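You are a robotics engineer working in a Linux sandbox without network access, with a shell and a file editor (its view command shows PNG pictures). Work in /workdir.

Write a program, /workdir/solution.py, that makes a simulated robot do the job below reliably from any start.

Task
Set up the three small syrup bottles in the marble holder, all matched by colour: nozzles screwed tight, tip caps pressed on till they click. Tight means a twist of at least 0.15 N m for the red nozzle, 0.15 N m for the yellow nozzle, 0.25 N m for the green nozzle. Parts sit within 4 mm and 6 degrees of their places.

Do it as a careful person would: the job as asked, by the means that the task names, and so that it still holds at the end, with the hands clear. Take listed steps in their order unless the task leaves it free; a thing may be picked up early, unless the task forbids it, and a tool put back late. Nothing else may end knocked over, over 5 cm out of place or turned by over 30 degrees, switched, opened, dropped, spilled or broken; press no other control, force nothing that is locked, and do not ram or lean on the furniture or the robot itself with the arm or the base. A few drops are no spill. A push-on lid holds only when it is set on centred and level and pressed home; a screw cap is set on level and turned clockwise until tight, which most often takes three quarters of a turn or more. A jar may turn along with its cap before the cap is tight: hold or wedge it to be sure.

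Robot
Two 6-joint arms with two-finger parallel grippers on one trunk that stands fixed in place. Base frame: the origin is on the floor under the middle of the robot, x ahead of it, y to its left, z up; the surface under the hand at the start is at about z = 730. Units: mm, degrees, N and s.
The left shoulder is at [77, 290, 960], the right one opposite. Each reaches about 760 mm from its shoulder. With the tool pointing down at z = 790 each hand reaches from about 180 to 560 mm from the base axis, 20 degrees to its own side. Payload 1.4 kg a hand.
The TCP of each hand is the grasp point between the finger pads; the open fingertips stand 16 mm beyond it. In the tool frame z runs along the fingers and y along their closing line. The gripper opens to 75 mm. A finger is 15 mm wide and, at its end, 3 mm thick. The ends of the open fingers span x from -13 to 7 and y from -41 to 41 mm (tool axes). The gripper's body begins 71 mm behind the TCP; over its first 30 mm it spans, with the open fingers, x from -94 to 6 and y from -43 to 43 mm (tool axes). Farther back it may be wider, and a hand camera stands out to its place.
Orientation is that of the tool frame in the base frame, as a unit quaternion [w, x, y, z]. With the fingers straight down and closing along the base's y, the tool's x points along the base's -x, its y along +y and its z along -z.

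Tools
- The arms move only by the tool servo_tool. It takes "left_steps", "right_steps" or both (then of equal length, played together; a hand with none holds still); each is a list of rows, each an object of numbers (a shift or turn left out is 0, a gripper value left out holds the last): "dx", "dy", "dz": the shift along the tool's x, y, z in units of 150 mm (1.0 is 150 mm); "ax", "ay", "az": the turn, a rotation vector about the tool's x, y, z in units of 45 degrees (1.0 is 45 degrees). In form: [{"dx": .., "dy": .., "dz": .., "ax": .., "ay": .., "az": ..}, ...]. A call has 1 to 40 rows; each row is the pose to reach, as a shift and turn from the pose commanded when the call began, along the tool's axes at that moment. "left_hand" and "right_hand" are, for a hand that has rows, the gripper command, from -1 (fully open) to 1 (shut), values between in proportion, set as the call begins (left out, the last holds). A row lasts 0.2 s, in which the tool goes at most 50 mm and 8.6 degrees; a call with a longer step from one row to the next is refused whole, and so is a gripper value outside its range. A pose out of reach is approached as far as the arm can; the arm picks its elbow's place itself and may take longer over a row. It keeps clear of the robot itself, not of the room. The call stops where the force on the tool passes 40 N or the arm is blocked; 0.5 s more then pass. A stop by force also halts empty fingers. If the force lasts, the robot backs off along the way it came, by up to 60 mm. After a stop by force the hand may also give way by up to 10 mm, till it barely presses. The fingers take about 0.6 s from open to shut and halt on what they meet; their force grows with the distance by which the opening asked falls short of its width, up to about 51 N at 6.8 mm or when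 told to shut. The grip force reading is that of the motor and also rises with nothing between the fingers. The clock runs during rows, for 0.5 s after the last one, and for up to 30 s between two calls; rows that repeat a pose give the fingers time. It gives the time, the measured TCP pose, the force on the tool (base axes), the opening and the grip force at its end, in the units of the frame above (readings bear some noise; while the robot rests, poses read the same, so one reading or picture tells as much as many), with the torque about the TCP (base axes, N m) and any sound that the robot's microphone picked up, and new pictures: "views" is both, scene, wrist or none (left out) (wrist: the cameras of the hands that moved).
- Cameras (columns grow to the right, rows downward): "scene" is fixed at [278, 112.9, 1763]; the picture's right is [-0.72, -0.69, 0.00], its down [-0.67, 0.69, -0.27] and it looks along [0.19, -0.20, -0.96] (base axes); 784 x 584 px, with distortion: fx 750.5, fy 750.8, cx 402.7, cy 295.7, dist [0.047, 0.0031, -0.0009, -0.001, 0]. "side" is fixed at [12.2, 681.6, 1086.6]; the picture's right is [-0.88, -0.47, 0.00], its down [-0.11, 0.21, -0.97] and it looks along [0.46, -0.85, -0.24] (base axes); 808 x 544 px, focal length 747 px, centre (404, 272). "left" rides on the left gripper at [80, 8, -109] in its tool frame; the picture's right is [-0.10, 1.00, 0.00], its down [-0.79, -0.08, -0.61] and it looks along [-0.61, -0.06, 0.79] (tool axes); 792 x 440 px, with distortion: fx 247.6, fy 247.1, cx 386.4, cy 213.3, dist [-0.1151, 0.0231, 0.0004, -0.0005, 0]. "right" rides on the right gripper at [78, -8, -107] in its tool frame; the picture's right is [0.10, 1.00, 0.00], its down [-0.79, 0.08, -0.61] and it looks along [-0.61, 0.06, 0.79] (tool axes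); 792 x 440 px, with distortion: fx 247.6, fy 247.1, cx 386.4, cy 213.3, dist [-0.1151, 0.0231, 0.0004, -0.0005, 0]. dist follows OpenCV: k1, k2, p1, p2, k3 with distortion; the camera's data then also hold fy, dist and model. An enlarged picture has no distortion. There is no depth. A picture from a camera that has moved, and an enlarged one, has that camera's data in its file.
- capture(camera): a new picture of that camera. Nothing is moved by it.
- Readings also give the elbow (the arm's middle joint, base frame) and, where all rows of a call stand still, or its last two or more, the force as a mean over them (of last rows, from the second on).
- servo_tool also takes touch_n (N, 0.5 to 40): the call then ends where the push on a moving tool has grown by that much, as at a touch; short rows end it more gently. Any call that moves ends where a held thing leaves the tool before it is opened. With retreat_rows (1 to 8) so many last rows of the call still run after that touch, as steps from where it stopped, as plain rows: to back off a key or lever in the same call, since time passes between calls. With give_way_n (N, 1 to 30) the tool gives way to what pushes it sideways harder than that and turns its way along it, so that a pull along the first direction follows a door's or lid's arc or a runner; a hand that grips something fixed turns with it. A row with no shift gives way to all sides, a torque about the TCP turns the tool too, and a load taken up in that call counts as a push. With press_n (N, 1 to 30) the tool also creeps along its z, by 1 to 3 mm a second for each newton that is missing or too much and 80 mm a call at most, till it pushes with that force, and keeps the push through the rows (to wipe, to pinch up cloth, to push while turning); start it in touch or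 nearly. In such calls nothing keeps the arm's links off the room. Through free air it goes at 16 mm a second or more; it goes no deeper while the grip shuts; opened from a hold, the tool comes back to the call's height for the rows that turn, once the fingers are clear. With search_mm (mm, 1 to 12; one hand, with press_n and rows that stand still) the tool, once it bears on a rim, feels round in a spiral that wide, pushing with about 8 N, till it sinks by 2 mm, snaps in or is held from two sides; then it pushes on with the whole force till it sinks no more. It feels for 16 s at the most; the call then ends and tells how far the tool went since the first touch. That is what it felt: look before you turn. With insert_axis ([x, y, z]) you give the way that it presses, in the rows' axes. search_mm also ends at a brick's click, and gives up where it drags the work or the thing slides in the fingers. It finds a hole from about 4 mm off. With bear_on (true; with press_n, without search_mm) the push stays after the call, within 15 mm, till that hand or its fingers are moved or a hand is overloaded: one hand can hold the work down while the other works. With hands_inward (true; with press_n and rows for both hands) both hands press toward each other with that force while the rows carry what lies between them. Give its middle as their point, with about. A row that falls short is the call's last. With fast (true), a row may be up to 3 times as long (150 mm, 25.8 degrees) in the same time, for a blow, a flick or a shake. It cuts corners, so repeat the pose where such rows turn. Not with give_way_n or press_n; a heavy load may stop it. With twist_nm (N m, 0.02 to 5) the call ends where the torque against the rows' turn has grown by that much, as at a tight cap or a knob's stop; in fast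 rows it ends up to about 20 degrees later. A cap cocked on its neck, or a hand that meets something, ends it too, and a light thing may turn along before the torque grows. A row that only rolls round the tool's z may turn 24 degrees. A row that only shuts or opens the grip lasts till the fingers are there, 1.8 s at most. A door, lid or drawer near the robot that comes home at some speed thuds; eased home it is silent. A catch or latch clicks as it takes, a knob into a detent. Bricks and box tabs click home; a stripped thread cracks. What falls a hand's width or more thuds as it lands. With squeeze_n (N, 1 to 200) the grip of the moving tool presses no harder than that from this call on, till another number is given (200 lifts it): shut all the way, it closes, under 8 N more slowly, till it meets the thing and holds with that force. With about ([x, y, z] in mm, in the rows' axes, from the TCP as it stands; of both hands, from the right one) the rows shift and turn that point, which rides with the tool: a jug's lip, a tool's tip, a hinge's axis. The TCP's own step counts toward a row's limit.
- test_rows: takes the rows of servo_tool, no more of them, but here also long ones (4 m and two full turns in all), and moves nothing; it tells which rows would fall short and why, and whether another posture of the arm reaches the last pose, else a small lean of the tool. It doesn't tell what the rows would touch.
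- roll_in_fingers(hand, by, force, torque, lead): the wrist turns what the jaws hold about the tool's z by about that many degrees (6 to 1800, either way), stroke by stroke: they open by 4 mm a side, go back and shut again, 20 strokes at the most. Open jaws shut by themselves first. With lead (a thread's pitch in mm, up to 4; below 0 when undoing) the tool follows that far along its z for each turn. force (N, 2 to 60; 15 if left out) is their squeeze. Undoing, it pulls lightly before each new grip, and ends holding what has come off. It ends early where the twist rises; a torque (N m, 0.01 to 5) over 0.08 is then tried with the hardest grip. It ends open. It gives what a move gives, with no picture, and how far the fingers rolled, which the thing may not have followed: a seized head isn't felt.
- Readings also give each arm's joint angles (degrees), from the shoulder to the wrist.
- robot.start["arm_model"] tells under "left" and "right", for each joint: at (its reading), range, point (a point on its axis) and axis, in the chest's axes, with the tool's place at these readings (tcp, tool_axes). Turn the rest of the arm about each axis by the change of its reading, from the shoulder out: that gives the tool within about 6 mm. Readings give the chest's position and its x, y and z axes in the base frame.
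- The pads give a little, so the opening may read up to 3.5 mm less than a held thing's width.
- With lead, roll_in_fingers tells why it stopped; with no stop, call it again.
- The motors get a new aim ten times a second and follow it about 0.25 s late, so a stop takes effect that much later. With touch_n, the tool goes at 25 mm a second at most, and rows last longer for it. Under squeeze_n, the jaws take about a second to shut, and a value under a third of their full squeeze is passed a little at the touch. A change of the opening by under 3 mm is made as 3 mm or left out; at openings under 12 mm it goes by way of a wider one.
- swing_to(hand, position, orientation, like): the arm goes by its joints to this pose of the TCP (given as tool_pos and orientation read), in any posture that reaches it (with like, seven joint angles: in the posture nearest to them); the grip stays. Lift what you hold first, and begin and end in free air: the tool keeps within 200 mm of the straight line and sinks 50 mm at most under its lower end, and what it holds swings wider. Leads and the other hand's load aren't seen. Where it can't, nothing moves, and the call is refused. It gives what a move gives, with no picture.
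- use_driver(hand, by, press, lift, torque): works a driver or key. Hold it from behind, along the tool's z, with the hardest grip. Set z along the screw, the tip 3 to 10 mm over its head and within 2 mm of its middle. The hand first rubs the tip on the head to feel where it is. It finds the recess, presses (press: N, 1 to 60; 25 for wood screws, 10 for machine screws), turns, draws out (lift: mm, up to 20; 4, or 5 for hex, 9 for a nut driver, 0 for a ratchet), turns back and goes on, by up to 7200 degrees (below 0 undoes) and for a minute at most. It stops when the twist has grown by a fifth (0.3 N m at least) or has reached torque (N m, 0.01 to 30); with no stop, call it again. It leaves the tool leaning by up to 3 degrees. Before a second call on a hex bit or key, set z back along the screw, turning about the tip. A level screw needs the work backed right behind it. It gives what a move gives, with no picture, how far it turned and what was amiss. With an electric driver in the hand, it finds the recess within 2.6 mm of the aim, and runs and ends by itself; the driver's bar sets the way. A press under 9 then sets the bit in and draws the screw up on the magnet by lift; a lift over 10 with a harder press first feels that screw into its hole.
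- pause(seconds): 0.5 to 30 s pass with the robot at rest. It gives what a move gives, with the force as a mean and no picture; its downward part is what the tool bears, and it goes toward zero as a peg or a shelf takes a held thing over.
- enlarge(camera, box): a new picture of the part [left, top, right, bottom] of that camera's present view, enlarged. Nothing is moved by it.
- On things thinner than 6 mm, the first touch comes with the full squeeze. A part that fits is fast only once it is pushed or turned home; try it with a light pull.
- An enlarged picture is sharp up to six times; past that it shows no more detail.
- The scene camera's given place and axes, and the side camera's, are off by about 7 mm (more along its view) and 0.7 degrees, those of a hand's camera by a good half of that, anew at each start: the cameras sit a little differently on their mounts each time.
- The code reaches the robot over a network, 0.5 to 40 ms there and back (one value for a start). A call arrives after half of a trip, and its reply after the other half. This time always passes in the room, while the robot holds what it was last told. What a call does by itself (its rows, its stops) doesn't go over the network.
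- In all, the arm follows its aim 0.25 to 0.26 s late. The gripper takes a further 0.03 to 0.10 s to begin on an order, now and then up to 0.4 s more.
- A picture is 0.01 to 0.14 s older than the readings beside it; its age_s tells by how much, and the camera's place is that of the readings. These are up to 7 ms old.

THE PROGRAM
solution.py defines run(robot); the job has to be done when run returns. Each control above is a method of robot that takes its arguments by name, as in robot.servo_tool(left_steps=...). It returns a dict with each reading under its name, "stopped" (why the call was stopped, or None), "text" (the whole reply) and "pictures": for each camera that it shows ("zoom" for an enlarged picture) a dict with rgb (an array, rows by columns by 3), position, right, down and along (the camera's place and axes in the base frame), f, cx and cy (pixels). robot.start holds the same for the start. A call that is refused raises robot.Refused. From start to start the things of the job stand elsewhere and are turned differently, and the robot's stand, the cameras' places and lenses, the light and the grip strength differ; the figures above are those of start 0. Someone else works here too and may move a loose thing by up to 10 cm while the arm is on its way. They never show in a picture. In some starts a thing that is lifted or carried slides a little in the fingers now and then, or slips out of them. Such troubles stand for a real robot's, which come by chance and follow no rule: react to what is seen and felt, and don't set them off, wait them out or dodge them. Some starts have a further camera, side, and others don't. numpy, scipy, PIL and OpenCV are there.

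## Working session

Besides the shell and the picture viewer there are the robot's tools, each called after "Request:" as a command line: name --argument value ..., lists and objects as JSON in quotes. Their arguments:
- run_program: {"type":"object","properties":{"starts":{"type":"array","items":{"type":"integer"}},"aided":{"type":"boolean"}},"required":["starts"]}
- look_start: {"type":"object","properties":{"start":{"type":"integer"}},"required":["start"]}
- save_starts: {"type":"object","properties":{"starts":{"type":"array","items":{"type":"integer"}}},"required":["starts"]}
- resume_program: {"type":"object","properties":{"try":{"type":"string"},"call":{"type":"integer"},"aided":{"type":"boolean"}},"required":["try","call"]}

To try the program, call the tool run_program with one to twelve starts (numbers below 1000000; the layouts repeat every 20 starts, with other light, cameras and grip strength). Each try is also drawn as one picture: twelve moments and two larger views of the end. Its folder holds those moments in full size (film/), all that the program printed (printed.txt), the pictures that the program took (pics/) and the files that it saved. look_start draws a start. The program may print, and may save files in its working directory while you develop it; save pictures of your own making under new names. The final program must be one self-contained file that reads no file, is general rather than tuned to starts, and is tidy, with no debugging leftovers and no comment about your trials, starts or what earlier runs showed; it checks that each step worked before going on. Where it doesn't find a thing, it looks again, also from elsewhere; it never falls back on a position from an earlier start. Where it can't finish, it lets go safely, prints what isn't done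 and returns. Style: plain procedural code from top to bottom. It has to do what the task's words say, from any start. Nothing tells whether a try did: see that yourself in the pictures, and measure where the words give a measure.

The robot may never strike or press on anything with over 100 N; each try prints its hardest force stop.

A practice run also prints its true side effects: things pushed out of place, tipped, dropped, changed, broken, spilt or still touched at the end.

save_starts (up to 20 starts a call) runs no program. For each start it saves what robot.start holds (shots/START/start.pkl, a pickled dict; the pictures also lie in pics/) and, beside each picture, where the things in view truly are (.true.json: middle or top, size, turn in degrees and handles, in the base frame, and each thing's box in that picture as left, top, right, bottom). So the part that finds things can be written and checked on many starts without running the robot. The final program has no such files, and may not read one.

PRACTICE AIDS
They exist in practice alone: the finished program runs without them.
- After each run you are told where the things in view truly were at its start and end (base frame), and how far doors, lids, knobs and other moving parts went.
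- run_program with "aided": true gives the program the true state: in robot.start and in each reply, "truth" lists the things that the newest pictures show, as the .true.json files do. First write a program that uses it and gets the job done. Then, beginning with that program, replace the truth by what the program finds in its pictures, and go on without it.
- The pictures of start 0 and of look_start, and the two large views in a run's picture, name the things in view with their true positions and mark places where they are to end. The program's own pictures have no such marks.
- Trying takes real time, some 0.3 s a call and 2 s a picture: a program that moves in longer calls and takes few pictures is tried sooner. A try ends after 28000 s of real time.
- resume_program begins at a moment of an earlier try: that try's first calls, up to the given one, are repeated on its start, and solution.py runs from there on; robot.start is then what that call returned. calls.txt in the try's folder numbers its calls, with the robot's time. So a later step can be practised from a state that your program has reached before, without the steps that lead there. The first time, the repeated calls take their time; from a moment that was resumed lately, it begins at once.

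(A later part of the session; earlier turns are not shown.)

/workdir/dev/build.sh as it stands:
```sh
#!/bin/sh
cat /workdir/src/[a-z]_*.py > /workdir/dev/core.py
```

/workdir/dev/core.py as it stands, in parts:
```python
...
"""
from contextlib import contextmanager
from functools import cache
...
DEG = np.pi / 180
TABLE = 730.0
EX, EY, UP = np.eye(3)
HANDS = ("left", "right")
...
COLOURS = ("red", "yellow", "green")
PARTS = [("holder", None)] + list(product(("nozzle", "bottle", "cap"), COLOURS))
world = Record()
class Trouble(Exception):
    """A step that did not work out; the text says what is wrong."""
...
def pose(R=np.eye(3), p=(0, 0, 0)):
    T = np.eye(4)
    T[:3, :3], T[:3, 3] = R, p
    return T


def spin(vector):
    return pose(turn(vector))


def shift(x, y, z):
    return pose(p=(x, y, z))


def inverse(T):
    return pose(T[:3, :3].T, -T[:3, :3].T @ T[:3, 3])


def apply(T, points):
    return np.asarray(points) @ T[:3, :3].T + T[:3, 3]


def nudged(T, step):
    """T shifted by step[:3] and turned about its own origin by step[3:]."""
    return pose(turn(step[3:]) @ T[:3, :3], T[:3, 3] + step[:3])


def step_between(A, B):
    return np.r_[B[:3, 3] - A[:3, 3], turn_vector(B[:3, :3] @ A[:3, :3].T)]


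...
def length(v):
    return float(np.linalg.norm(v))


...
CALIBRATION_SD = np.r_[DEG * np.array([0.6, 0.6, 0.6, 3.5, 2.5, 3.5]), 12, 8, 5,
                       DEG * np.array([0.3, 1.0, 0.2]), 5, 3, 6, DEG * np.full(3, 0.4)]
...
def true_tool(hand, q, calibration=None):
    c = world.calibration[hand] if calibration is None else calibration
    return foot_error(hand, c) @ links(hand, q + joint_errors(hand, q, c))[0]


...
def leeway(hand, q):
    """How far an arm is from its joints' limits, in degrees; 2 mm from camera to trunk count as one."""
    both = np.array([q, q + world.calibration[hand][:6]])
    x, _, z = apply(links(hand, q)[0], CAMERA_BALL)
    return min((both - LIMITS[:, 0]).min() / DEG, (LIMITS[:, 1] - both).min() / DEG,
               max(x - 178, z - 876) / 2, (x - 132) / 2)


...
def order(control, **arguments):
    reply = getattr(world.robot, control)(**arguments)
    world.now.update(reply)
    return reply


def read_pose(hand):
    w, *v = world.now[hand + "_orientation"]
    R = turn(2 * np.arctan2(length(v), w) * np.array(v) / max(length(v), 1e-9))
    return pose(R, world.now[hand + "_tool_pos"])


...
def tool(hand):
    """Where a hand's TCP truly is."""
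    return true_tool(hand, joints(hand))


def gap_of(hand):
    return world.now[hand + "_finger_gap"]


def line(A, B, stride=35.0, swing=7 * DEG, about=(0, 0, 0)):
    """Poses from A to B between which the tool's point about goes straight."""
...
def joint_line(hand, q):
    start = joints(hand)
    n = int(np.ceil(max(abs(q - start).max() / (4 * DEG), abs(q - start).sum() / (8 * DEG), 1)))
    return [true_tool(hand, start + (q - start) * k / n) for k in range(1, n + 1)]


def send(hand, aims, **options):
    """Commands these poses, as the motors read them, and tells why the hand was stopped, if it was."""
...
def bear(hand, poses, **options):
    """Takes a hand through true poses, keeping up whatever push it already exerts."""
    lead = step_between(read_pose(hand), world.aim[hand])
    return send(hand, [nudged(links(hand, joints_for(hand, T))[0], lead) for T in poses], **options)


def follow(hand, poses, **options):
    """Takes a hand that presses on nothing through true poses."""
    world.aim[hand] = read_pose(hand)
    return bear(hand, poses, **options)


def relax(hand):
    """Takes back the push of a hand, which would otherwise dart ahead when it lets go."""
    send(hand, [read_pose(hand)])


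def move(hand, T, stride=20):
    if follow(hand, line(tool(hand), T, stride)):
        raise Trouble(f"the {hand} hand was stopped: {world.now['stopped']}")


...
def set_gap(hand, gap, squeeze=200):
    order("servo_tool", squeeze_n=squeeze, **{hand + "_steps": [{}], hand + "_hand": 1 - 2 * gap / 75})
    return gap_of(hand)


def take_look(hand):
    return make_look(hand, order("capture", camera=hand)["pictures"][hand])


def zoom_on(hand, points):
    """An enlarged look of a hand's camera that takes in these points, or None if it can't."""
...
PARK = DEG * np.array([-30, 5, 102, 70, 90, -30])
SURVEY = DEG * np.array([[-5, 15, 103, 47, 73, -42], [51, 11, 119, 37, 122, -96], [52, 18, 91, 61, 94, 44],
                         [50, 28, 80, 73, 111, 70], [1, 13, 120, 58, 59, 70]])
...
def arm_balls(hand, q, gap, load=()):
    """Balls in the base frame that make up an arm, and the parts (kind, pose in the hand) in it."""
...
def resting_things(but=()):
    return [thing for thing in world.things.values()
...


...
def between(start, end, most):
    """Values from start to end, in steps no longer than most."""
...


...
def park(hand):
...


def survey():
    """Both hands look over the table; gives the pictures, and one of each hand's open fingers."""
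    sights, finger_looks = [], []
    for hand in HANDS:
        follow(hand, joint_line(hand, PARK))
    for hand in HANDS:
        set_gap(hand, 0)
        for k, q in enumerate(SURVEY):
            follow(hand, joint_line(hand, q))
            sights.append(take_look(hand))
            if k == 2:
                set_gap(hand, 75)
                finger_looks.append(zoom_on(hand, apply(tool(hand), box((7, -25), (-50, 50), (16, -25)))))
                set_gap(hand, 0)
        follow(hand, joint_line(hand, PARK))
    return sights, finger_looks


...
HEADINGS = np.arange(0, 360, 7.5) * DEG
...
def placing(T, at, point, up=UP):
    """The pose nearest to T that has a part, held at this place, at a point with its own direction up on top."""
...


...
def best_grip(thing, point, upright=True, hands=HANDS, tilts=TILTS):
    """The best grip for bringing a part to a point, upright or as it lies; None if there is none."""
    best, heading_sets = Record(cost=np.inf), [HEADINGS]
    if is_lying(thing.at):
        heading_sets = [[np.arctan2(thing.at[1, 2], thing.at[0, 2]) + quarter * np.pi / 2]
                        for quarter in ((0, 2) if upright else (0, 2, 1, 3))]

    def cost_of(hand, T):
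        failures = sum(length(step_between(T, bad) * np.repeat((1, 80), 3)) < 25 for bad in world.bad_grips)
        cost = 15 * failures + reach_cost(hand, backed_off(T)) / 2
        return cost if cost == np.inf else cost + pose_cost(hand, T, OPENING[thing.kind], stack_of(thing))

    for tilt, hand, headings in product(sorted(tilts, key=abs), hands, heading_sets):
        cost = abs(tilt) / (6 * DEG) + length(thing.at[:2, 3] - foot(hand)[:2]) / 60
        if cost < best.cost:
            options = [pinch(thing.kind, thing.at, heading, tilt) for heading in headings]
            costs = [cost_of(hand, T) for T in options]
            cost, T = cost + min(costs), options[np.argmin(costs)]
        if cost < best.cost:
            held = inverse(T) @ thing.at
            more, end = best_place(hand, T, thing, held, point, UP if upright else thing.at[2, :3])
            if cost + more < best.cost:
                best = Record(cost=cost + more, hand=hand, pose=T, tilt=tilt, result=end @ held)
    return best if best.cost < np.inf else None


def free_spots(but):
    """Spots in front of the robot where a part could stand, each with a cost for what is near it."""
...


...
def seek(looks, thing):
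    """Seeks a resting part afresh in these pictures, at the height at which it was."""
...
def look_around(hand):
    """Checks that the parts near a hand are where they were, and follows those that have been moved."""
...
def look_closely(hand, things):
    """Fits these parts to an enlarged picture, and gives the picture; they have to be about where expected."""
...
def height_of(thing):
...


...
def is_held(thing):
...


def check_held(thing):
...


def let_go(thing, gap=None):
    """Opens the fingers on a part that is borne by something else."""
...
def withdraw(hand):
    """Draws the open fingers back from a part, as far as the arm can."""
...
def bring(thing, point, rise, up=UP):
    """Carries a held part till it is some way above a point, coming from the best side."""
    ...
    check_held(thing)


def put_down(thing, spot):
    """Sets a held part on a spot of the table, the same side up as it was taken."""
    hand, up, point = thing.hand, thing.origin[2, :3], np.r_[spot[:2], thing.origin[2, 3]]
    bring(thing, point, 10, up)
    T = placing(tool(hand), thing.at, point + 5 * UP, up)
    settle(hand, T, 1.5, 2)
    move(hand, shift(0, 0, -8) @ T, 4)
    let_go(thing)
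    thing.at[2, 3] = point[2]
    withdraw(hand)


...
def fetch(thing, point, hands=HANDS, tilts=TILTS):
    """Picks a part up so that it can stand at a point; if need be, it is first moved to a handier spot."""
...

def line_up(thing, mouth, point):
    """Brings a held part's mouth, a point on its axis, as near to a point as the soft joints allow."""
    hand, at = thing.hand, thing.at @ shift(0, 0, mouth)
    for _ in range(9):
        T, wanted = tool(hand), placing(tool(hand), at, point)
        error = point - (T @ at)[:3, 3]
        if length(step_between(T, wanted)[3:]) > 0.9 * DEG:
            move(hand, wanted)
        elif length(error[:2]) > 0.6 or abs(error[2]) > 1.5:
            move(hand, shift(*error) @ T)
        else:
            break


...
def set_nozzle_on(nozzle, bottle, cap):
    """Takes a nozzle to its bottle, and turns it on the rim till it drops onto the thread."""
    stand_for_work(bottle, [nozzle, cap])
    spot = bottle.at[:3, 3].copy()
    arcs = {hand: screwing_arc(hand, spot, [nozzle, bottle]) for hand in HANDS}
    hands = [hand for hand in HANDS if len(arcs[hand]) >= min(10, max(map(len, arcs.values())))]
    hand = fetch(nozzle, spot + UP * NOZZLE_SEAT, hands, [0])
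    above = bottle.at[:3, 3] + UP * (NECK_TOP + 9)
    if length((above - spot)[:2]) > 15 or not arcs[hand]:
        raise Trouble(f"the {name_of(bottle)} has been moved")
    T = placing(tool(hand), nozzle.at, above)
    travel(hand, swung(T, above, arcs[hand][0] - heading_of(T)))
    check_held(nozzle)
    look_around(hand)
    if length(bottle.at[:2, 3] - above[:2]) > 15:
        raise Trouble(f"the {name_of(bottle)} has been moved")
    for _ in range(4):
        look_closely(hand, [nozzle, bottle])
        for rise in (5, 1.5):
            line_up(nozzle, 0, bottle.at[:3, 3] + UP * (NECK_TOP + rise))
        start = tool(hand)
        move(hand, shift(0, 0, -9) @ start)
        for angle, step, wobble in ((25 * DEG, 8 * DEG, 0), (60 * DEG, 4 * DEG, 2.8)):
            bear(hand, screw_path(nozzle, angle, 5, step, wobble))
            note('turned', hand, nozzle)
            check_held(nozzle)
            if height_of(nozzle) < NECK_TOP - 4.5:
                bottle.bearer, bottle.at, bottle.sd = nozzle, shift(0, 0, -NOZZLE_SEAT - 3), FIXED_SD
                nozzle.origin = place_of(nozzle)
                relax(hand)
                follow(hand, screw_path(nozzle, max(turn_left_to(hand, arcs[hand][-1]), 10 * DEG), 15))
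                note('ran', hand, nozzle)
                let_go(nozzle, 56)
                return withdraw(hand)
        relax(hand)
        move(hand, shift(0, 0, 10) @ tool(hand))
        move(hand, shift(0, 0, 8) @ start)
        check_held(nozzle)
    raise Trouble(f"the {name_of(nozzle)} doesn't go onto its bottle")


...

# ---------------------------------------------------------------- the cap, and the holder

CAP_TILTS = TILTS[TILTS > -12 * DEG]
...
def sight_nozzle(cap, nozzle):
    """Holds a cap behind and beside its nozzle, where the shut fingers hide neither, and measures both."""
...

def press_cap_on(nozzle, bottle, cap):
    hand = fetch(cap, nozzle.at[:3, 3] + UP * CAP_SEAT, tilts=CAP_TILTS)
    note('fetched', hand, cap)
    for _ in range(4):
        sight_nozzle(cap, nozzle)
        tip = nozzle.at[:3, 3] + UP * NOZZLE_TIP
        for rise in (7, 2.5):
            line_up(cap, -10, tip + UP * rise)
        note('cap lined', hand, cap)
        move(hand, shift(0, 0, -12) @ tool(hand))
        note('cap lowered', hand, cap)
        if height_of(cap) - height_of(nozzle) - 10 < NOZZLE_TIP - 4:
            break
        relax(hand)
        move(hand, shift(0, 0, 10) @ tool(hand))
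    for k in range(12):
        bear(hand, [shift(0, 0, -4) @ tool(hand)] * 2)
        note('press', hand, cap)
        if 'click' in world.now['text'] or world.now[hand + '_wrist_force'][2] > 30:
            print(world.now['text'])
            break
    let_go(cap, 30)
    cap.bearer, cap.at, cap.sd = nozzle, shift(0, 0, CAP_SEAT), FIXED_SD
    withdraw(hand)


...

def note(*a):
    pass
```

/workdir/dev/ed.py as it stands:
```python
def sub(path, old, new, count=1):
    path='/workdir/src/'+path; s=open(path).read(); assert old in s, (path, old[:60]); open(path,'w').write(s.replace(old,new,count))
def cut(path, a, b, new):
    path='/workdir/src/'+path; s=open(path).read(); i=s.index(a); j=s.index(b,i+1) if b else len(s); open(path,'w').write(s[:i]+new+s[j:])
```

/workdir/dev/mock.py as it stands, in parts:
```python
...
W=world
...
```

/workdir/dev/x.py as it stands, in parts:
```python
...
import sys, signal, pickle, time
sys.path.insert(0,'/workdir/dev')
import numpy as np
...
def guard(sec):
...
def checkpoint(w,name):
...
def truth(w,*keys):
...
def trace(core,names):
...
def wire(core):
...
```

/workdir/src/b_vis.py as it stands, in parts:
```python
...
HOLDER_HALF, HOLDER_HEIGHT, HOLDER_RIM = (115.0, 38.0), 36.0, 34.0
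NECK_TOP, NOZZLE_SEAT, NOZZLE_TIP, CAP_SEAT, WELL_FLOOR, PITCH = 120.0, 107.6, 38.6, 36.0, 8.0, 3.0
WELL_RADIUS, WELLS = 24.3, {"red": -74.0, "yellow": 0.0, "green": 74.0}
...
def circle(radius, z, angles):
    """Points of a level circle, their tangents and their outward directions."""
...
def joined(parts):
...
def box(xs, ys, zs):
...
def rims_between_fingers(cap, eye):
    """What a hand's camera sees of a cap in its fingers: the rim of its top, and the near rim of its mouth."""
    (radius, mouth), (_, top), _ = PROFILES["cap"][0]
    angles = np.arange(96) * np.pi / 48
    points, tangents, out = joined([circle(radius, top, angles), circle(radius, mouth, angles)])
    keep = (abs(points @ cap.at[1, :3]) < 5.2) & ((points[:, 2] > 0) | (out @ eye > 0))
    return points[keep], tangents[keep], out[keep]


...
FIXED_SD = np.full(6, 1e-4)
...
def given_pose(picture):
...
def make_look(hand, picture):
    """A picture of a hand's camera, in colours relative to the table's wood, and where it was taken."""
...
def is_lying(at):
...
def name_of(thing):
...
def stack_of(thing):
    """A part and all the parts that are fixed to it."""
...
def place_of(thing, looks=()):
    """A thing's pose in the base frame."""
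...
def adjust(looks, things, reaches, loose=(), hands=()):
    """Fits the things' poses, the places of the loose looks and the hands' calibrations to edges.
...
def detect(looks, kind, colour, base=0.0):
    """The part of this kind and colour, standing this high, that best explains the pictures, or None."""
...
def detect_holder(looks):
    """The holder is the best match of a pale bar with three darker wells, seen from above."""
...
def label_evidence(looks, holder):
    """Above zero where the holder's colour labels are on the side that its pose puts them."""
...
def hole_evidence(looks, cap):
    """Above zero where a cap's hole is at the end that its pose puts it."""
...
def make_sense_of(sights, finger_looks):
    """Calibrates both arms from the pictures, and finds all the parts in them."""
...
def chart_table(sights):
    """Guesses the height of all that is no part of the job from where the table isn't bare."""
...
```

```bash
cd /workdir && cat > /tmp/e.py <<'EOF'
import sys; sys.path.insert(0,'/workdir/dev')
from ed import *
sub('b_vis.py','''    points, tangents, out = joined([circle(radius, top, angles), circle(radius, mouth, angles)])''','''    points, tangents, out = joined([circle(radius - 0.12, top, angles), circle(radius, mouth, angles)])''')
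sub('c_move.py','''    world.now.update(reply)
    return reply
''','''    world.now.update(reply)
    world.heard += str(reply.get("heard", ""))
    return reply
''')
sub('c_move.py','''def relax(hand):''','''def lag_of(hand):
    """How far a hand has stayed above its command since it last moved freely."""
    return (read_pose(hand) - world.aim[hand])[2, 3]


def relax(hand):''')
cut('f_act.py','def line_up',None,'''def line_up(thing, mouth, point, tolerance=0.7):
    """Eases a held part down till its mouth, a point on its axis, is at a point.

    The joints stick when they stand, so the part is steered while it sinks.
    """
    hand, at = thing.hand, thing.at @ shift(0, 0, mouth)
    move(hand, placing(tool(hand), at, point + 12 * UP))
    for step in range(14):
        T, wanted = tool(hand), placing(tool(hand), at, point)
        x, y, z = point - (T @ at)[:3, 3]
        if z > -0.5 or lag_of(hand) > 10:
            break
        down = 3 if np.hypot(x, y) < tolerance else min(3, -z / 3) if z < -3.5 or step > 10 else 0
        if length(step_between(T, wanted)[3:]) > 1.2 * DEG and z < -5:
            bear(hand, [shift(0, 0, -z - down) @ wanted])
        else:
            bear(hand, [shift(0.7 * x, 0.7 * y, -down) @ T])


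''')
sub('f_act.py','''    bring(thing, point, 10, up)
    T = placing''','''    if length(place_of(thing)[:3, 3] - point) > 20:
        bring(thing, point, 10, up)
    T = placing''')
sub('g_job.py','(NECK_TOP + 9)','(NECK_TOP + 14)')
sub('g_job.py','''        for rise in (5, 1.5):
            line_up(nozzle, 0, bottle.at[:3, 3] + UP * (NECK_TOP + rise))
        start = tool(hand)
        move(hand, shift(0, 0, -9) @ start)
''','''        line_up(nozzle, 0, bottle.at[:3, 3] + UP * (NECK_TOP + 2))
        note('lined', hand, nozzle)
        start = tool(hand)
        bear(hand, [shift(0, 0, -8) @ start])
''')
sub('g_job.py','move(hand, shift(0, 0, 8) @ start)','move(hand, shift(0, 0, 12) @ start)')
cut('g_job.py','def press_cap_on',None,'''def snap_home(cap, tip):
    """Pushes a cap ever harder onto a tip, keeping the soft wrist upright; tells whether it has snapped on."""
    hand, world.heard = cap.hand, ""
    T = placing(tool(hand), cap.at @ shift(0, 0, -10), tip)
    for _ in range(26):
        error, snapped = step_between(tool(hand), T), "snap" in world.heard or "click" in world.heard
        on_the_tip = lag_of(hand) > 12 and error[2] < 5.5
        if on_the_tip or length(error[:2]) > 6 or world.now[hand + "_wrist_force"][2] > 24:
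            break
        error[2] = -6
        stopped = send(hand, [nudged(world.aim[hand], 0.7 * error)])
        note('press lag %.0f' % lag_of(hand), hand, cap)
        if snapped or stopped or "out of reach" in world.now["text"]:
            break
    return "snap" in world.heard or "click" in world.heard


def press_cap_on(nozzle, bottle, cap):
    """Sets a tip cap on its nozzle, and presses till it is heard to click."""
    hand = fetch(cap, nozzle.at[:3, 3] + UP * CAP_SEAT, tilts=CAP_TILTS)
    note('fetched', hand, cap)
    for ahead in (0, 0, 2, -2):
        sight_nozzle(cap, nozzle)
        note('sighted fit %.2f' % cap.fit, hand, cap)
        tip = nozzle.at[:3, 3] + UP * NOZZLE_TIP + ahead * np.cross(UP, tool(hand)[:3, 1])
        line_up(cap, -10, tip + 2.5 * UP)
        note('cap lined', hand, cap)
        if snap_home(cap, tip):
            let_go(cap, 30)
            cap.bearer, cap.at, cap.sd = nozzle, shift(0, 0, CAP_SEAT), FIXED_SD
            return withdraw(hand)
        relax(hand)
        move(hand, shift(0, 0, tip[2] + 24 - place_of(cap)[2, 3]) @ tool(hand))
        check_held(cap)
    raise Trouble(f"the {name_of(cap)} doesn't click on")


# ---------------------------------------------------------------- the holder

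def well_of(colour):
    return apply(world.things["holder", None].at, EX * WELLS[colour])


def is_seated(nozzle):
    offset = place_of(nozzle)[:3, 3] - well_of(nozzle.colour) - UP * (WELL_FLOOR + NOZZLE_SEAT)
    return length(offset[:2]) < 8 and offset[2] < 10


def seat_bottle(nozzle, bottle, cap):
    """Carries a finished bottle by its nozzle into the well that bears its colour."""
    holder, seat = world.things["holder", None], UP * (WELL_FLOOR + NOZZLE_SEAT)
    hand = fetch(nozzle, well_of(nozzle.colour) + seat)
    for _ in range(4):
        well = well_of(nozzle.colour)
        bring(nozzle, well + seat, HOLDER_HEIGHT - WELL_FLOOR + 14)
        look_around(hand)
        if length(well_of(nozzle.colour) - well) < 15:
            break
    for _ in range(4):
        look_closely(hand, [nozzle, bottle, holder])
        line_up(nozzle, -NOZZLE_SEAT, well_of(nozzle.colour) + UP * (HOLDER_HEIGHT + 2), 1.2)
        note('over well', hand, bottle)
        bear(hand, line(tool(hand), shift(0, 0, -16) @ tool(hand), 5))
        note('in well', hand, bottle)
        check_held(nozzle)
        if height_of(bottle) < HOLDER_RIM - 4:
            bear(hand, line(tool(hand), shift(0, 0, WELL_FLOOR - 7 - height_of(bottle)) @ tool(hand), 6))
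            note('on floor', hand, bottle)
            let_go(nozzle, 56)
            nozzle.at[2, 3] = TABLE + seat[2]
            withdraw(hand)
            look_closely(hand, [nozzle])
            if is_seated(nozzle):
                return
            break
        relax(hand)
        move(hand, shift(0, 0, HOLDER_HEIGHT + 14 - height_of(bottle)) @ tool(hand))
    raise Trouble(f"the {name_of(bottle)} doesn't go into its well")


''')
sub('g_job.py','# ---------------------------------------------------------------- the cap, and the holder','# ---------------------------------------------------------------- the cap')
cut('d_plan.py','def survey',None,'')
open('/workdir/src/h_run.py','w').write('''# ---------------------------------------------------------------- the whole job

MOST_SETBACKS = 6


def begin(robot):
    world.robot, world.now, world.heard, world.things = robot, dict(robot.start), "", {}
    world.setbacks, world.bad_grips, world.last_grip, world.tight = 0, [], np.eye(4), set()
    world.aim = {hand: read_pose(hand) for hand in HANDS}
    world.calibration = {hand: np.zeros(len(CALIBRATION_SD)) for hand in HANDS}
    world.mount = {hand: inverse(read_pose(hand)) @ given_pose(robot.start["pictures"][hand]) for hand in HANDS}
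    world.wood = {}
    world.lens = {hand: make_look(hand, robot.start["pictures"][hand]) for hand in HANDS}
    world.wood = {}


def survey():
    """Both hands look over the table, each time from other angles; gives the pictures, and those of the fingers."""
    sights, finger_looks, random = [], [], np.random.default_rng(world.setbacks)
    for hand in HANDS:
        follow(hand, joint_line(hand, PARK))
    for hand in HANDS:
        set_gap(hand, 0)
        for k, q in enumerate(SURVEY):
            q = q + random.uniform(-1, 1, 6) * DEG * np.array([6, 0, 0, 3, 6, 12]) * (world.setbacks > 0)
            follow(hand, joint_line(hand, q))
            sights.append(take_look(hand))
            if k == 2:
                set_gap(hand, 75)
                finger_looks.append(zoom_on(hand, apply(tool(hand), box((7, -25), (-50, 50), (16, -25)))))
                set_gap(hand, 0)
        follow(hand, joint_line(hand, PARK))
    return sights, finger_looks


def orient(sights, parts):
    """Turns these newly found parts, if need be, so that their labels or holes lie as the pictures show."""
    for part in parts:
        if part.kind == "holder" and label_evidence(sights, part) < 0:
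            part.at = part.at @ spin(UP * np.pi)
        if part.kind == "cap" and is_lying(part.at) and hole_evidence(sights, part) < 0:
            part.at = part.at @ spin(EY * np.pi)


def find_everything():
    sights = []
    for _ in range(3):
        more, finger_looks = survey()
        sights = sights[-len(more):] + more
        make_sense_of(sights, finger_looks)
        if len(world.things) == len(PARTS):
            break
        world.setbacks += 1
    orient(sights, world.things.values())
    chart_table(sights)


def look_again():
    """Looks over the table once more, and finds what has been moved or is missing."""
    sights = survey()[0]
    known = [thing for thing in resting_things() if thing.bearer is None]
    adjust(sights, known, (4, 2, 1.5), sights)
    for thing in known:
        if thing.fit < 0.6 and not seek(sights, thing) and thing.fit < 0.3 and len(stack_of(thing)) == 1:
            del world.things[thing.kind, thing.colour]
    for kind, colour in PARTS:
        if (kind, colour) not in world.things:
            thing = detect_holder(sights) if kind == "holder" else detect(sights, kind, colour)
            thing = thing or kind == "nozzle" and detect(sights, kind, colour, NECK_TOP - 3)
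            if thing:
                world.things[kind, colour] = thing
                orient(sights, [thing])


def set_free(thing):
    """Puts a held part back where it was taken; of one that has slipped out, guesses the place."""
    hand = thing.hand
    if is_held(thing) and length((place_of(thing) - thing.origin)[:3, 3]) > 5:
        for spot in [thing.origin[:3, 3]] + [spot for _, spot in sorted(free_spots([]), key=lambda s: s[0])[:40:8]]:
            with suppress(Trouble):
                if thing.hand and is_held(thing):
                    put_down(thing, spot)
    if thing.hand:
        let_go(thing)
        thing.at = pose(thing.origin[:3, :3], np.r_[thing.at[:2, 3], thing.origin[2, 3]])
        withdraw(hand)


def back_out():
    """Lets go of everything where that is safe, and takes both hands out of the way."""
    holding = {thing.hand: thing for thing in world.things.values() if thing.hand}
    for hand in sorted(HANDS, key=lambda hand: hand in holding):
        relax(hand)
        with suppress(Trouble):
            if hand in holding:
                set_free(holding[hand])
            elif tool(hand)[2, 3] < TABLE + 180:
                set_gap(hand, min(gap_of(hand) + 25, 75))
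                withdraw(hand)
    for hand in sorted(HANDS, key=lambda hand: -tool(hand)[2, 3]):
        try:
            park(hand)
        except Trouble:
            follow(hand, line(tool(hand), shift(0, 0, max(TABLE + 220 - tool(hand)[2, 3], 0)) @ tool(hand)))
            follow(hand, joint_line(hand, PARK))


def parts_of(colour):
    missing = [key for key in PARTS if key not in world.things and key[1] in (None, colour)]
    if missing:
        raise Trouble("not found: " + ", ".join(" ".join(filter(None, key[::-1])) for key in missing))
    return [world.things[kind, colour] for kind in ("nozzle", "bottle", "cap")]


def steps_left(colour):
    """What remains to be done for one colour: each step with the words for it."""
    nozzle, bottle, cap = (world.things.get((kind, colour)) for kind in ("nozzle", "bottle", "cap"))
    steps = [(bottle and bottle.bearer, set_nozzle_on, "nozzle is not on its bottle"),
             (colour in world.tight, tighten, "nozzle is not tight"),
             (cap and cap.bearer, press_cap_on, "tip cap is not clicked on"),
             (nozzle and ("holder", None) in world.things and is_seated(nozzle), seat_bottle,
              "bottle is not in its well")]
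    return [(step, f"the {colour} {words}") for done, step, words in steps if not done]


def run(robot):
    begin(robot)
    find_everything()
    setbacks = dict.fromkeys(COLOURS, 0)
    depth = {colour: well_of(colour)[0] if ("holder", None) in world.things else 0 for colour in COLOURS}
    for _ in range(60):
        open_colours = [colour for colour in COLOURS if steps_left(colour) and setbacks[colour] < MOST_SETBACKS]
        if not open_colours:
            break
        colour = min(open_colours, key=lambda colour: (setbacks[colour] // 2, -depth[colour]))
        try:
            steps_left(colour)[0][0](*parts_of(colour))
        except (Trouble, robot.Refused) as trouble:
            print(f"Setback: {trouble}")
            setbacks[colour] += 1
            world.setbacks += 1
            world.bad_grips.append(world.last_grip)
            back_out()
            look_again()
    for hand in HANDS:
        with suppress(Trouble):
            park(hand)
    undone = [words for colour in COLOURS for _, words in steps_left(colour)]
    print("Not done: " + "; ".join(undone) if undone else "Done: all three bottles are set up in the holder.")
''')
open('/workdir/src/z_dev.py','w').write('''

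def note(*a):
    pass
''')
sub('a_kin.py','from contextlib import contextmanager','from contextlib import contextmanager, suppress')
sub('e_grip.py','''        cost = abs(tilt) / (6 * DEG) + length''','''        cost = abs(tilt - best_tilt) / (6 * DEG) + length''')
sub('e_grip.py','''    best, heading_sets = Record(cost=np.inf), [HEADINGS]
    if is_lying(thing.at):
''','''    best, heading_sets = Record(cost=np.inf), [HEADINGS]
    best_tilt = 35 * DEG * (upright and is_lying(thing.at))
    if is_lying(thing.at):
''')
sub('e_grip.py','product(sorted(tilts, key=abs), hands, heading_sets)','product(sorted(tilts, key=lambda tilt: abs(tilt - best_tilt)), hands, heading_sets)')
EOF
python /tmp/e.py; sh dev/build.sh; cat dev/mock.py; cd dev; python -c "
from x import *
from core import *
world.calibration={h:np.zeros(18) for h in HANDS}
r=np.random.default_rng(0)
qs=[PARK,*SURVEY,PARK]
for a,b in zip(qs,qs[1:]):
    lo=[min((lambda p,r:(p[:,2]-r).min())(*arm_balls('right',q,0)) for q in between(a+j,b+j,3*DEG)) for j in [0]+[r.uniform(-1,1,6)*DEG*np.array([6,0,0,3,6,12]) for _ in range(20)]]
    print(round(lo[0]-730),round(min(lo)-730),leeway('right',b), true_tool('right',b)[:3,3])
"
```

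```text
"""Kinematic dry run of the planning chain: python mock.py pkl..."""
from pic import *
import traceback
W=world
def fake_order(control,**k):
    assert control=='servo_tool',control
    dt=0.5
    for h in HANDS:
        if h+'_steps' in k:
            rows=k[h+'_steps']; dt+=0.2*len(rows); r=rows[-1]; v=np.array([r.get(a,0) for a in ROW_KEYS])
            T=read_pose(h)@nudged(np.eye(4),np.r_[v[:3]*150,v[3:]*45*DEG]); setpose(h,T)
            if leeway(h,joints(h))<-0.5: print('    !! leeway',h,leeway(h,joints(h)),joints(h)/DEG)
        if h+'_hand' in k:
            g=(1-k[h+'_hand'])*37.5; dt+=0.8
            if g<1:
                T=tool(h); near=min([t for t in W.things.values() if t.kind!='holder'],key=lambda t:distance_to(t,apply(T,[PINCH]))[0])
                g=(20 if abs(T[:3,1]@place_of(near)[:3,2])>0.7 else WIDTH[near.kind])-1
            W.now[h+'_finger_gap']=g
    W.now['t']+=dt; W.now['text']='click'; W.now['stopped']=None
    return W.now
def setpose(h,T):
    v=turn_vector(T[:3,:3]); a=length(v); W.now.update({h+'_tool_pos':T[:3,3],h+'_orientation':[np.cos(a/2),*(v/a*np.sin(a/2))]})
def stroke(nozzle,heading):
    follow(nozzle.hand,screw_path(nozzle,turn_left_to(nozzle.hand,heading),0,5*DEG)); nozzle.at=inverse(tool(nozzle.hand))@shift(*place_of(nozzle)[:2,3],TABLE+108); return True
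core.order=fake_order; core.look_around=lambda *a:None; core.look_closely=lambda *a:None; core.hole_evidence=lambda *a:1; core.tightening_stroke=stroke
plain_send=core.send
def send(hand,aims,**o):
    s=plain_send(hand,aims,**o); held=[t for t in W.things.values() if t.hand==hand]
    for t in held:   # things rest on what is under them
        low=min(height_of(p)-(7 if p.kind=='cap' else 0) for p in stack_of(t))
        if low<0: setpose(hand,shift(0,0,-low)@read_pose(hand)); W.aim[hand]=read_pose(hand)
    return s
core.send=send
log=[]
def spy(name,fmt):
    f=getattr(core,name)
    def g(*a,**k):
        r=f(*a,**k); s=fmt(a,r)
        if s: log.append(s)
        return r
    setattr(core,name,g)
spy('move_over',lambda a,r:'MOVE %s->(%d,%d)'%(a[0].kind,*a[1][:2]))
spy('steady',lambda a,r:'hold %s arc%d c%.0f'%(r.hand[0],len(r.arc),r.cost))
spy('take',lambda a,r:r and '%s:%s t%.0f'%(a[0].kind[0].upper(),a[0].hand[0],np.arcsin(tool(a[0].hand)[2,0]*-1)/DEG))
plain_way=core.best_way
def best_way(hand,ways,room):
    way=plain_way(hand,ways,room); L=load_of(hand)
    if room==14: log.append('h%.0f'%max(min(apply(T@at,SOLIDS[k][0])[:,2].min() for k,at in L)-TABLE for T in way))
    return way
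core.best_way=best_way
def load(path):
    d=pickle.load(open(path,'rb'))
    if isinstance(d,tuple): W.calibration,W.things,W.chart,W.bare=d
    else: vars(W).update(d)
    fake_now(); W.now.update(t=0,text='',left_ft_torque=[0]*3,right_ft_torque=[0]*3,left_wrist_force=[0]*3,right_wrist_force=[0]*3)
    W.aim={h:read_pose(h) for h in HANDS}; W.setbacks,W.bad_grips,W.tight=0,[],set()
if __name__=='__main__':
  flip=int(sys.argv[1])
  for path in sys.argv[2:]:
    load(path); print('==',path,'holder',W.things['holder',None].at[:2,3].round(),'%.0f'%(np.arctan2(*W.things['holder',None].at[1::-1,0])/DEG),flush=True)
    for c in COLOURS:
        cap=W.things['cap',c]
        if flip and is_lying(cap.at): cap.at=cap.at@spin(EY*np.pi)
    for col in sorted(COLOURS,key=lambda c:-well_of(c)[0]):
        log.clear(); t0=time.process_time(); r0=W.now['t']
        try:
            for step in (core.set_nozzle_on,core.tighten,core.press_cap_on,core.seat_bottle): step(*parts_of(col))
        except Trouble as e:
            print('  ',col,' '.join(log),'TROUBLE',step.__name__,e,flush=True); break
        print('  ',col,' '.join(log),'| cpu %.0f robot %.0f'%(time.process_time()-t0,W.now['t']-r0),flush=True)
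164 163 40.99999999999999 [ 423.33 -311.52  911.05]
153 147 22.000000000000004 [ 373.41 -111.4   921.33]
172 162 15.478845474292726 [268.58  -2.24 944.28]
184 182 14.999999999999995 [317.65 -25.05 930.73]
153 146 29.99999999999999 [ 305.71 -174.96  904.85]
160 148 18.0 [ 282.13 -453.65  966.9 ]
```

```bash
cd /workdir && cat > /tmp/e.py <<'EOF'
import sys; sys.path.insert(0,'/workdir/dev')
from ed import *
sub('h_run.py','''            q = q + random.uniform(-1, 1, 6) * DEG * np.array([6, 0, 0, 3, 6, 12]) * (world.setbacks > 0)
''','''            if world.setbacks:
                q = q + DEG * (random.uniform(-1, 1, 6) * (6, 0, 0, 3, 6, 12) + (0, -1, -7, 8, 0, 0))
''')
sub('h_run.py','''Both hands look over the table, each time from other angles; gives the pictures, and those of the fingers."""''','''Both hands look over the table; gives the pictures, and one of each hand's open fingers.

    After a setback they look from other angles, and from high enough to clear a finished bottle.
    """''')
EOF
python /tmp/e.py; sh dev/build.sh; cd dev; python -c "
from x import *
from core import *
world.calibration={h:np.zeros(18) for h in HANDS}
r=np.random.default_rng(0)
qs=[PARK,*(SURVEY+DEG*np.array((0,-1,-7,8,0,0))),PARK]
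for a,b in zip(qs,qs[1:]):
    lo=[min((lambda p,r:(p[:,2]-r).min())(*arm_balls('right',q,0)) for q in between(a+j,b+j,3*DEG)) for j in [0]+[r.uniform(-1,1,6)*DEG*np.array([6,0,0,3,6,12]) for _ in range(20)]]
    print(round(lo[0]-730),round(min(lo)-730),leeway('right',b), true_tool('right',b)[:3,3])
"
python - <<'EOF'
s=open('/workdir/dev/mock.py').read()
s=s.replace("core.tightening_stroke=stroke","core.tightening_stroke=stroke; core.gauge_cap=lambda c:None\ndef snap(cap,tip):\n    move(cap.hand,shift(0,0,-15)@tool(cap.hand)); return True\ncore.snap_home=snap")
s=s.replace("W.setbacks,W.bad_grips,W.tight=0,[],set()","W.setbacks,W.bad_grips,W.tight,W.heard=0,[],set(),''")
open('/workdir/dev/mock.py','w').write(s)
EOF
ls *.pkl; timeout 200 python mock.py 0 w0.pkl & timeout 200 python mock.py 1 w1.pkl; wait
```

```text
200 198 32.99999999999999 [ 425.11 -311.68  946.84]
188 182 22.000000000000004 [ 378.95 -104.57  954.75]
207 196 14.360404950875832 [266.34  -5.11 980.85]
221 220 6.999999999999997 [315.12 -28.07 968.05]
188 180 21.999999999999993 [ 316.21 -174.78  937.68]
192 180 18.0 [ 282.13 -453.65  966.9 ]
cal0.pkl
cal1.pkl
cal12.pkl
cal13.pkl
cal17.pkl
cal18.pkl
cal2.pkl
cal3.pkl
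cal4.pkl
cal5.pkl
cal6.pkl
cal7.pkl
cams.pkl
cams2.pkl
w0.pkl
w1.pkl
w12.pkl
w13.pkl
w17.pkl
w18.pkl
w2.pkl
w3.pkl
w4.pkl
w5.pkl
w6.pkl
w7.pkl
== w1.pkl holder [549. -48.] 93
== w0.pkl holder [517.  57.] 32
   red B:l t-0 h10 MOVE bottle->(380,0) N:r t0 h134 hold l arc6 c16 C:r t35 N:r t-15 h49 | cpu 8 robot 165
   yellow B:l t-0 h11 MOVE bottle->(380,0) N:r t-0 h135 hold l arc6 c16 C:r t-5 N:r t-25 h49 | cpu 8 robot 183
   green B:l t-0 h11 MOVE bottle->(360,0) N:r t0 h135 hold r arc6 c25 C:r t-5 N:l t25 h51 | cpu 21 robot 182
   green B:l t-0 h10 MOVE bottle->(380,0) N:r t0 h134 hold l arc6 c16 C:r t-0 h156 N:l t25 h49 | cpu 10 robot 190
   yellow B:l t-0 h11 MOVE bottle->(340,40) N:r t0 h135 hold l arc6 c26 C:r t-0 h9 MOVE cap->(380,-120) C:r t-5 N:l t20 h50 | cpu 21 robot 209
   red B:l t-0 h11 MOVE bottle->(320,-100) N:r t-0 h135 hold r arc5 c20 C:r t25 N:r t20 h50 | cpu 19 robot 159
```

```bash
cd /workdir && cat > dev/full.py <<'EOF'
import sys; sys.path.insert(0,'/workdir/dev')
from x import *
import core; wire(core)
from core import *
trace(core,['back_out','look_again','find_everything'])
def run(robot):
    guard(4200)
    count=[0]
    def keep(name):
        f=getattr(core,name)
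        def g(*a):
            count[0]+=1; checkpoint(world,'c%d'%count[0]); return f(*a)
        setattr(core,name,g)
    for n in ('set_nozzle_on','tighten','press_cap_on','seat_bottle','back_out'): keep(n)
    core.run(robot)
    order('capture',camera='scene')
    print('END',truth(world,*PARTS))
EOF
cp dev/full.py solution.py
```

```text
(no output)
```

Request:
run_program --starts '[0,1,4,8]' --aided true

```text
start 0: the program ran to its end; ended at 2152 s after 1149 calls; force stops 0; side effects: none; picture: runs/026_start0/film.png
truly, at the start (base frame, mm): syrup holder middle [516.0, 60.0, 748.0], turned 32.0 degrees; small hibiscus syrup bottle middle [348.0, 172.0, 790.0], turned -35.0 degrees; small tea syrup bottle middle [416.0, 265.0, 790.0], turned -103.0 degrees; small mint syrup bottle middle [537.0, 222.0, 790.0], turned -72.0 degrees; red nozzle middle [576.0, -260.0, 749.0], turned -46.0 degrees; red tip cap middle [484.0, -183.0, 737.0], turned -21.0 degrees; yellow nozzle middle [331.0, -96.0, 749.0], turned -42.0 degrees; yellow tip cap middle [565.0, -159.0, 737.0], turned -176.0 degrees; green nozzle middle [398.0, -132.0, 749.0], turned 95.0 degrees; green tip cap middle [457.0, -78.0, 737.0], turned 5.0 degrees; infuser basket middle [324.0, -485.0, 757.0], turned -90.0 degrees; little teapot middle [367.0, -580.0, 771.0], turned 0.0 degrees; little cup middle [377.0, -405.0, 755.0], turned -90.0 degrees; little teapot lid middle [427.0, -485.0, 746.0], turned -90.0 degrees; timer pillar middle [384.0, 385.0, 787.0], turned -90.0 degrees; thumb nut middle [312.0, 395.0, 738.0], turned -90.0 degrees
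truly, at the end (base frame, mm): syrup holder middle [513.0, 64.0, 748.0], turned 28.0 degrees; small hibiscus syrup bottle middle [300.0, -97.0, 790.0], turned -71.0 degrees; small tea syrup bottle middle [432.0, -101.0, 754.0], turned -87.0 degrees; small mint syrup bottle middle [579.0, 99.0, 798.0], turned 173.0 degrees; red nozzle middle [300.0, -97.0, 857.0], turned 133.0 degrees; red tip cap middle [484.0, -183.0, 737.0], turned -21.0 degrees; yellow nozzle middle [499.0, -98.0, 754.0], turned -87.0 degrees; yellow tip cap middle [567.0, -161.0, 737.0], turned -145.0 degrees; green nozzle middle [579.0, 99.0, 865.0], turned -29.0 degrees; green tip cap middle [579.0, 99.0, 882.0], turned 170.0 degrees; timer pillar middle [384.0, 385.0, 787.0], turned -90.0 degrees; infuser basket middle [324.0, -485.0, 757.0], turned -90.0 degrees; thumb nut middle [312.0, 470.0, 738.0], turned -90.0 degrees; little cup middle [377.0, -405.0, 755.0], turned -90.0 degrees; little teapot middle [367.0, -580.0, 771.0], turned 0.0 degrees; peg board middle [384.0, 420.0, 747.0], turned -90.0 degrees

start 1: the program ran to its end; ended at 1287 s after 854 calls; force stops 0; side effects: none; picture: runs/026_start1/film.png
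truly, at the start (base frame, mm): syrup holder middle [553.0, -55.0, 748.0], turned -88.0 degrees; small hibiscus syrup bottle middle [402.0, 140.0, 790.0], turned 61.0 degrees; small tea syrup bottle middle [370.0, 238.0, 790.0], turned -120.0 degrees; small mint syrup bottle middle [514.0, 170.0, 790.0], turned 103.0 degrees; red nozzle middle [459.0, -244.0, 749.0], turned 132.0 degrees; red tip cap middle [441.0, -317.0, 737.0], turned -92.0 degrees; yellow nozzle middle [315.0, -224.0, 749.0], turned 0.0 degrees; yellow tip cap middle [400.0, -235.0, 737.0], turned 127.0 degrees; green nozzle middle [448.0, -132.0, 749.0], turned -97.0 degrees; green tip cap middle [462.0, -190.0, 740.0], turned -97.0 degrees; little cup middle [377.0, -455.0, 755.0], turned -90.0 degrees; timer pillar middle [384.0, 335.0, 787.0], turned -90.0 degrees; thumb nut middle [312.0, 345.0, 738.0], turned -90.0 degrees; infuser basket middle [324.0, -535.0, 757.0], turned -90.0 degrees; little teapot lid middle [427.0, -535.0, 746.0], turned -90.0 degrees; peg board middle [384.0, 370.0, 747.0], turned -90.0 degrees
truly, at the end (base frame, mm): syrup holder middle [553.0, -55.0, 748.0], turned -88.0 degrees; small hibiscus syrup bottle middle [551.0, 20.0, 798.0], turned -47.0 degrees; small tea syrup bottle middle [554.0, -55.0, 798.0], turned -180.0 degrees; small mint syrup bottle middle [555.0, -127.0, 798.0], turned 28.0 degrees; red nozzle middle [551.0, 20.0, 865.0], turned -12.0 degrees; red tip cap middle [551.0, 20.0, 882.0], turned -81.0 degrees; yellow nozzle middle [554.0, -55.0, 865.0], turned -94.0 degrees; yellow tip cap middle [554.0, -55.0, 882.0], turned -29.0 degrees; green nozzle middle [555.0, -127.0, 865.0], turned 150.0 degrees; green tip cap middle [555.0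, -127.0, 882.0], turned -39.0 degrees; timer pillar middle [384.0, 405.0, 787.0], turned -90.0 degrees; thumb nut middle [312.0, 420.0, 738.0], turned -90.0 degrees; little cup middle [377.0, -455.0, 755.0], turned -90.0 degrees; infuser basket middle [324.0, -535.0, 757.0], turned -90.0 degrees; timer pillar middle [384.0, 335.0, 787.0], turned -90.0 degrees; thumb nut middle [312.0, 345.0, 738.0], turned -90.0 degrees

start 4: the program ran to its end; ended at 2193 s after 1334 calls; force stops 0; side effects: none; picture: runs/026_start4/film.png
truly, at the start (base frame, mm): syrup holder middle [636.0, 55.0, 748.0], turned 71.0 degrees; small hibiscus syrup bottle middle [364.0, 140.0, 790.0], turned -13.0 degrees; small tea syrup bottle middle [528.0, 357.0, 790.0], turned -106.0 degrees; small mint syrup bottle middle [476.0, 225.0, 790.0], turned -106.0 degrees; red nozzle middle [528.0, -186.0, 749.0], turned 133.0 degrees; red tip cap middle [444.0, -62.0, 737.0], turned -154.0 degrees; yellow nozzle middle [518.0, 18.0, 749.0], turned -101.0 degrees; yellow tip cap middle [731.0, -181.0, 737.0], turned 103.0 degrees; green nozzle middle [394.0, 28.0, 749.0], turned -107.0 degrees; green tip cap middle [660.0, -100.0, 737.0], turned 46.0 degrees; timer pillar middle [434.0, 435.0, 787.0], turned -90.0 degrees; thumb nut middle [362.0, 445.0, 738.0], turned -90.0 degrees; little cup middle [427.0, -355.0, 755.0], turned -90.0 degrees; peg board middle [434.0, 470.0, 747.0], turned -90.0 degrees; timer pillar middle [434.0, 505.0, 787.0], turned -90.0 degrees; thumb nut middle [362.0, 520.0, 738.0], turned -90.0 degrees
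truly, at the end (base frame, mm): syrup holder middle [636.0, 55.0, 748.0], turned 71.0 degrees; small hibiscus syrup bottle middle [613.0, -15.0, 798.0], turned -133.0 degrees; small tea syrup bottle middle [636.0, 54.0, 798.0], turned 163.0 degrees; small mint syrup bottle middle [661.0, 124.0, 798.0], turned -164.0 degrees; red nozzle middle [613.0, -15.0, 865.0], turned 113.0 degrees; red tip cap middle [613.0, -15.0, 882.0], turned 52.0 degrees; yellow nozzle middle [636.0, 54.0, 865.0], turned 138.0 degrees; yellow tip cap middle [636.0, 54.0, 882.0], turned -60.0 degrees; green nozzle middle [661.0, 124.0, 865.0], turned 129.0 degrees; green tip cap middle [661.0, 124.0, 882.0], turned -168.0 degrees; timer pillar middle [434.0, 435.0, 787.0], turned -90.0 degrees; infuser basket middle [374.0, -435.0, 757.0], turned -90.0 degrees; thumb nut middle [362.0, 445.0, 738.0], turned -90.0 degrees; timer pillar middle [434.0, 505.0, 787.0], turned -90.0 degrees; thumb nut middle [362.0, 520.0, 738.0], turned -90.0 degrees; little teapot middle [417.0, -530.0, 771.0], turned 0.0 degrees

start 8: the program ran to its end; ended at 1589 s after 982 calls; force stops 0; side effects: none; picture: runs/026_start8/film.png
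truly, at the start (base frame, mm): syrup holder middle [480.0, -36.0, 748.0], turned 179.0 degrees; small hibiscus syrup bottle middle [341.0, 130.0, 790.0], turned -57.0 degrees; small tea syrup bottle middle [542.0, 140.0, 790.0], turned 5.0 degrees; small mint syrup bottle middle [439.0, 115.0, 790.0], turned 54.0 degrees; red nozzle middle [317.0, -233.0, 749.0], turned -137.0 degrees; red tip cap middle [402.0, -319.0, 737.0], turned -21.0 degrees; yellow nozzle middle [349.0, -128.0, 749.0], turned 130.0 degrees; yellow tip cap middle [514.0, -322.0, 737.0], turned 175.0 degrees; green nozzle middle [487.0, -200.0, 749.0], turned -158.0 degrees; green tip cap middle [616.0, -105.0, 737.0], turned -24.0 degrees; timer pillar middle [384.0, 355.0, 787.0], turned -90.0 degrees; thumb nut middle [312.0, 370.0, 738.0], turned -90.0 degrees; timer pillar middle [384.0, 285.0, 787.0], turned -90.0 degrees; thumb nut middle [312.0, 295.0, 738.0], turned -90.0 degrees; peg board middle [384.0, 320.0, 747.0], turned -90.0 degrees; timer base middle [452.0, 520.0, 793.0], turned -90.0 degrees
truly, at the end (base frame, mm): syrup holder middle [480.0, -36.0, 748.0], turned 179.0 degrees; small hibiscus syrup bottle middle [554.0, -37.0, 798.0], turned -81.0 degrees; small tea syrup bottle middle [480.0, -35.0, 798.0], turned -75.0 degrees; small mint syrup bottle middle [406.0, -36.0, 798.0], turned -159.0 degrees; red nozzle middle [554.0, -37.0, 865.0], turned -108.0 degrees; red tip cap middle [554.0, -37.0, 882.0], turned -77.0 degrees; yellow nozzle middle [480.0, -35.0, 865.0], turned 117.0 degrees; yellow tip cap middle [480.0, -35.0, 882.0], turned -82.0 degrees; green nozzle middle [406.0, -36.0, 865.0], turned -176.0 degrees; green tip cap middle [406.0, -36.0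, 882.0], turned 169.0 degrees; timer pillar middle [379.0, 354.0, 787.0], turned -88.0 degrees; thumb nut middle [312.0, 370.0, 738.0], turned -90.0 degrees; little cup middle [377.0, -505.0, 755.0], turned -90.0 degrees; infuser basket middle [324.0, -585.0, 757.0], turned -90.0 degrees; timer pillar middle [382.0, 285.0, 787.0], turned -92.0 degrees; thumb nut middle [312.0, 295.0, 738.0], turned -90.0 degrees
```

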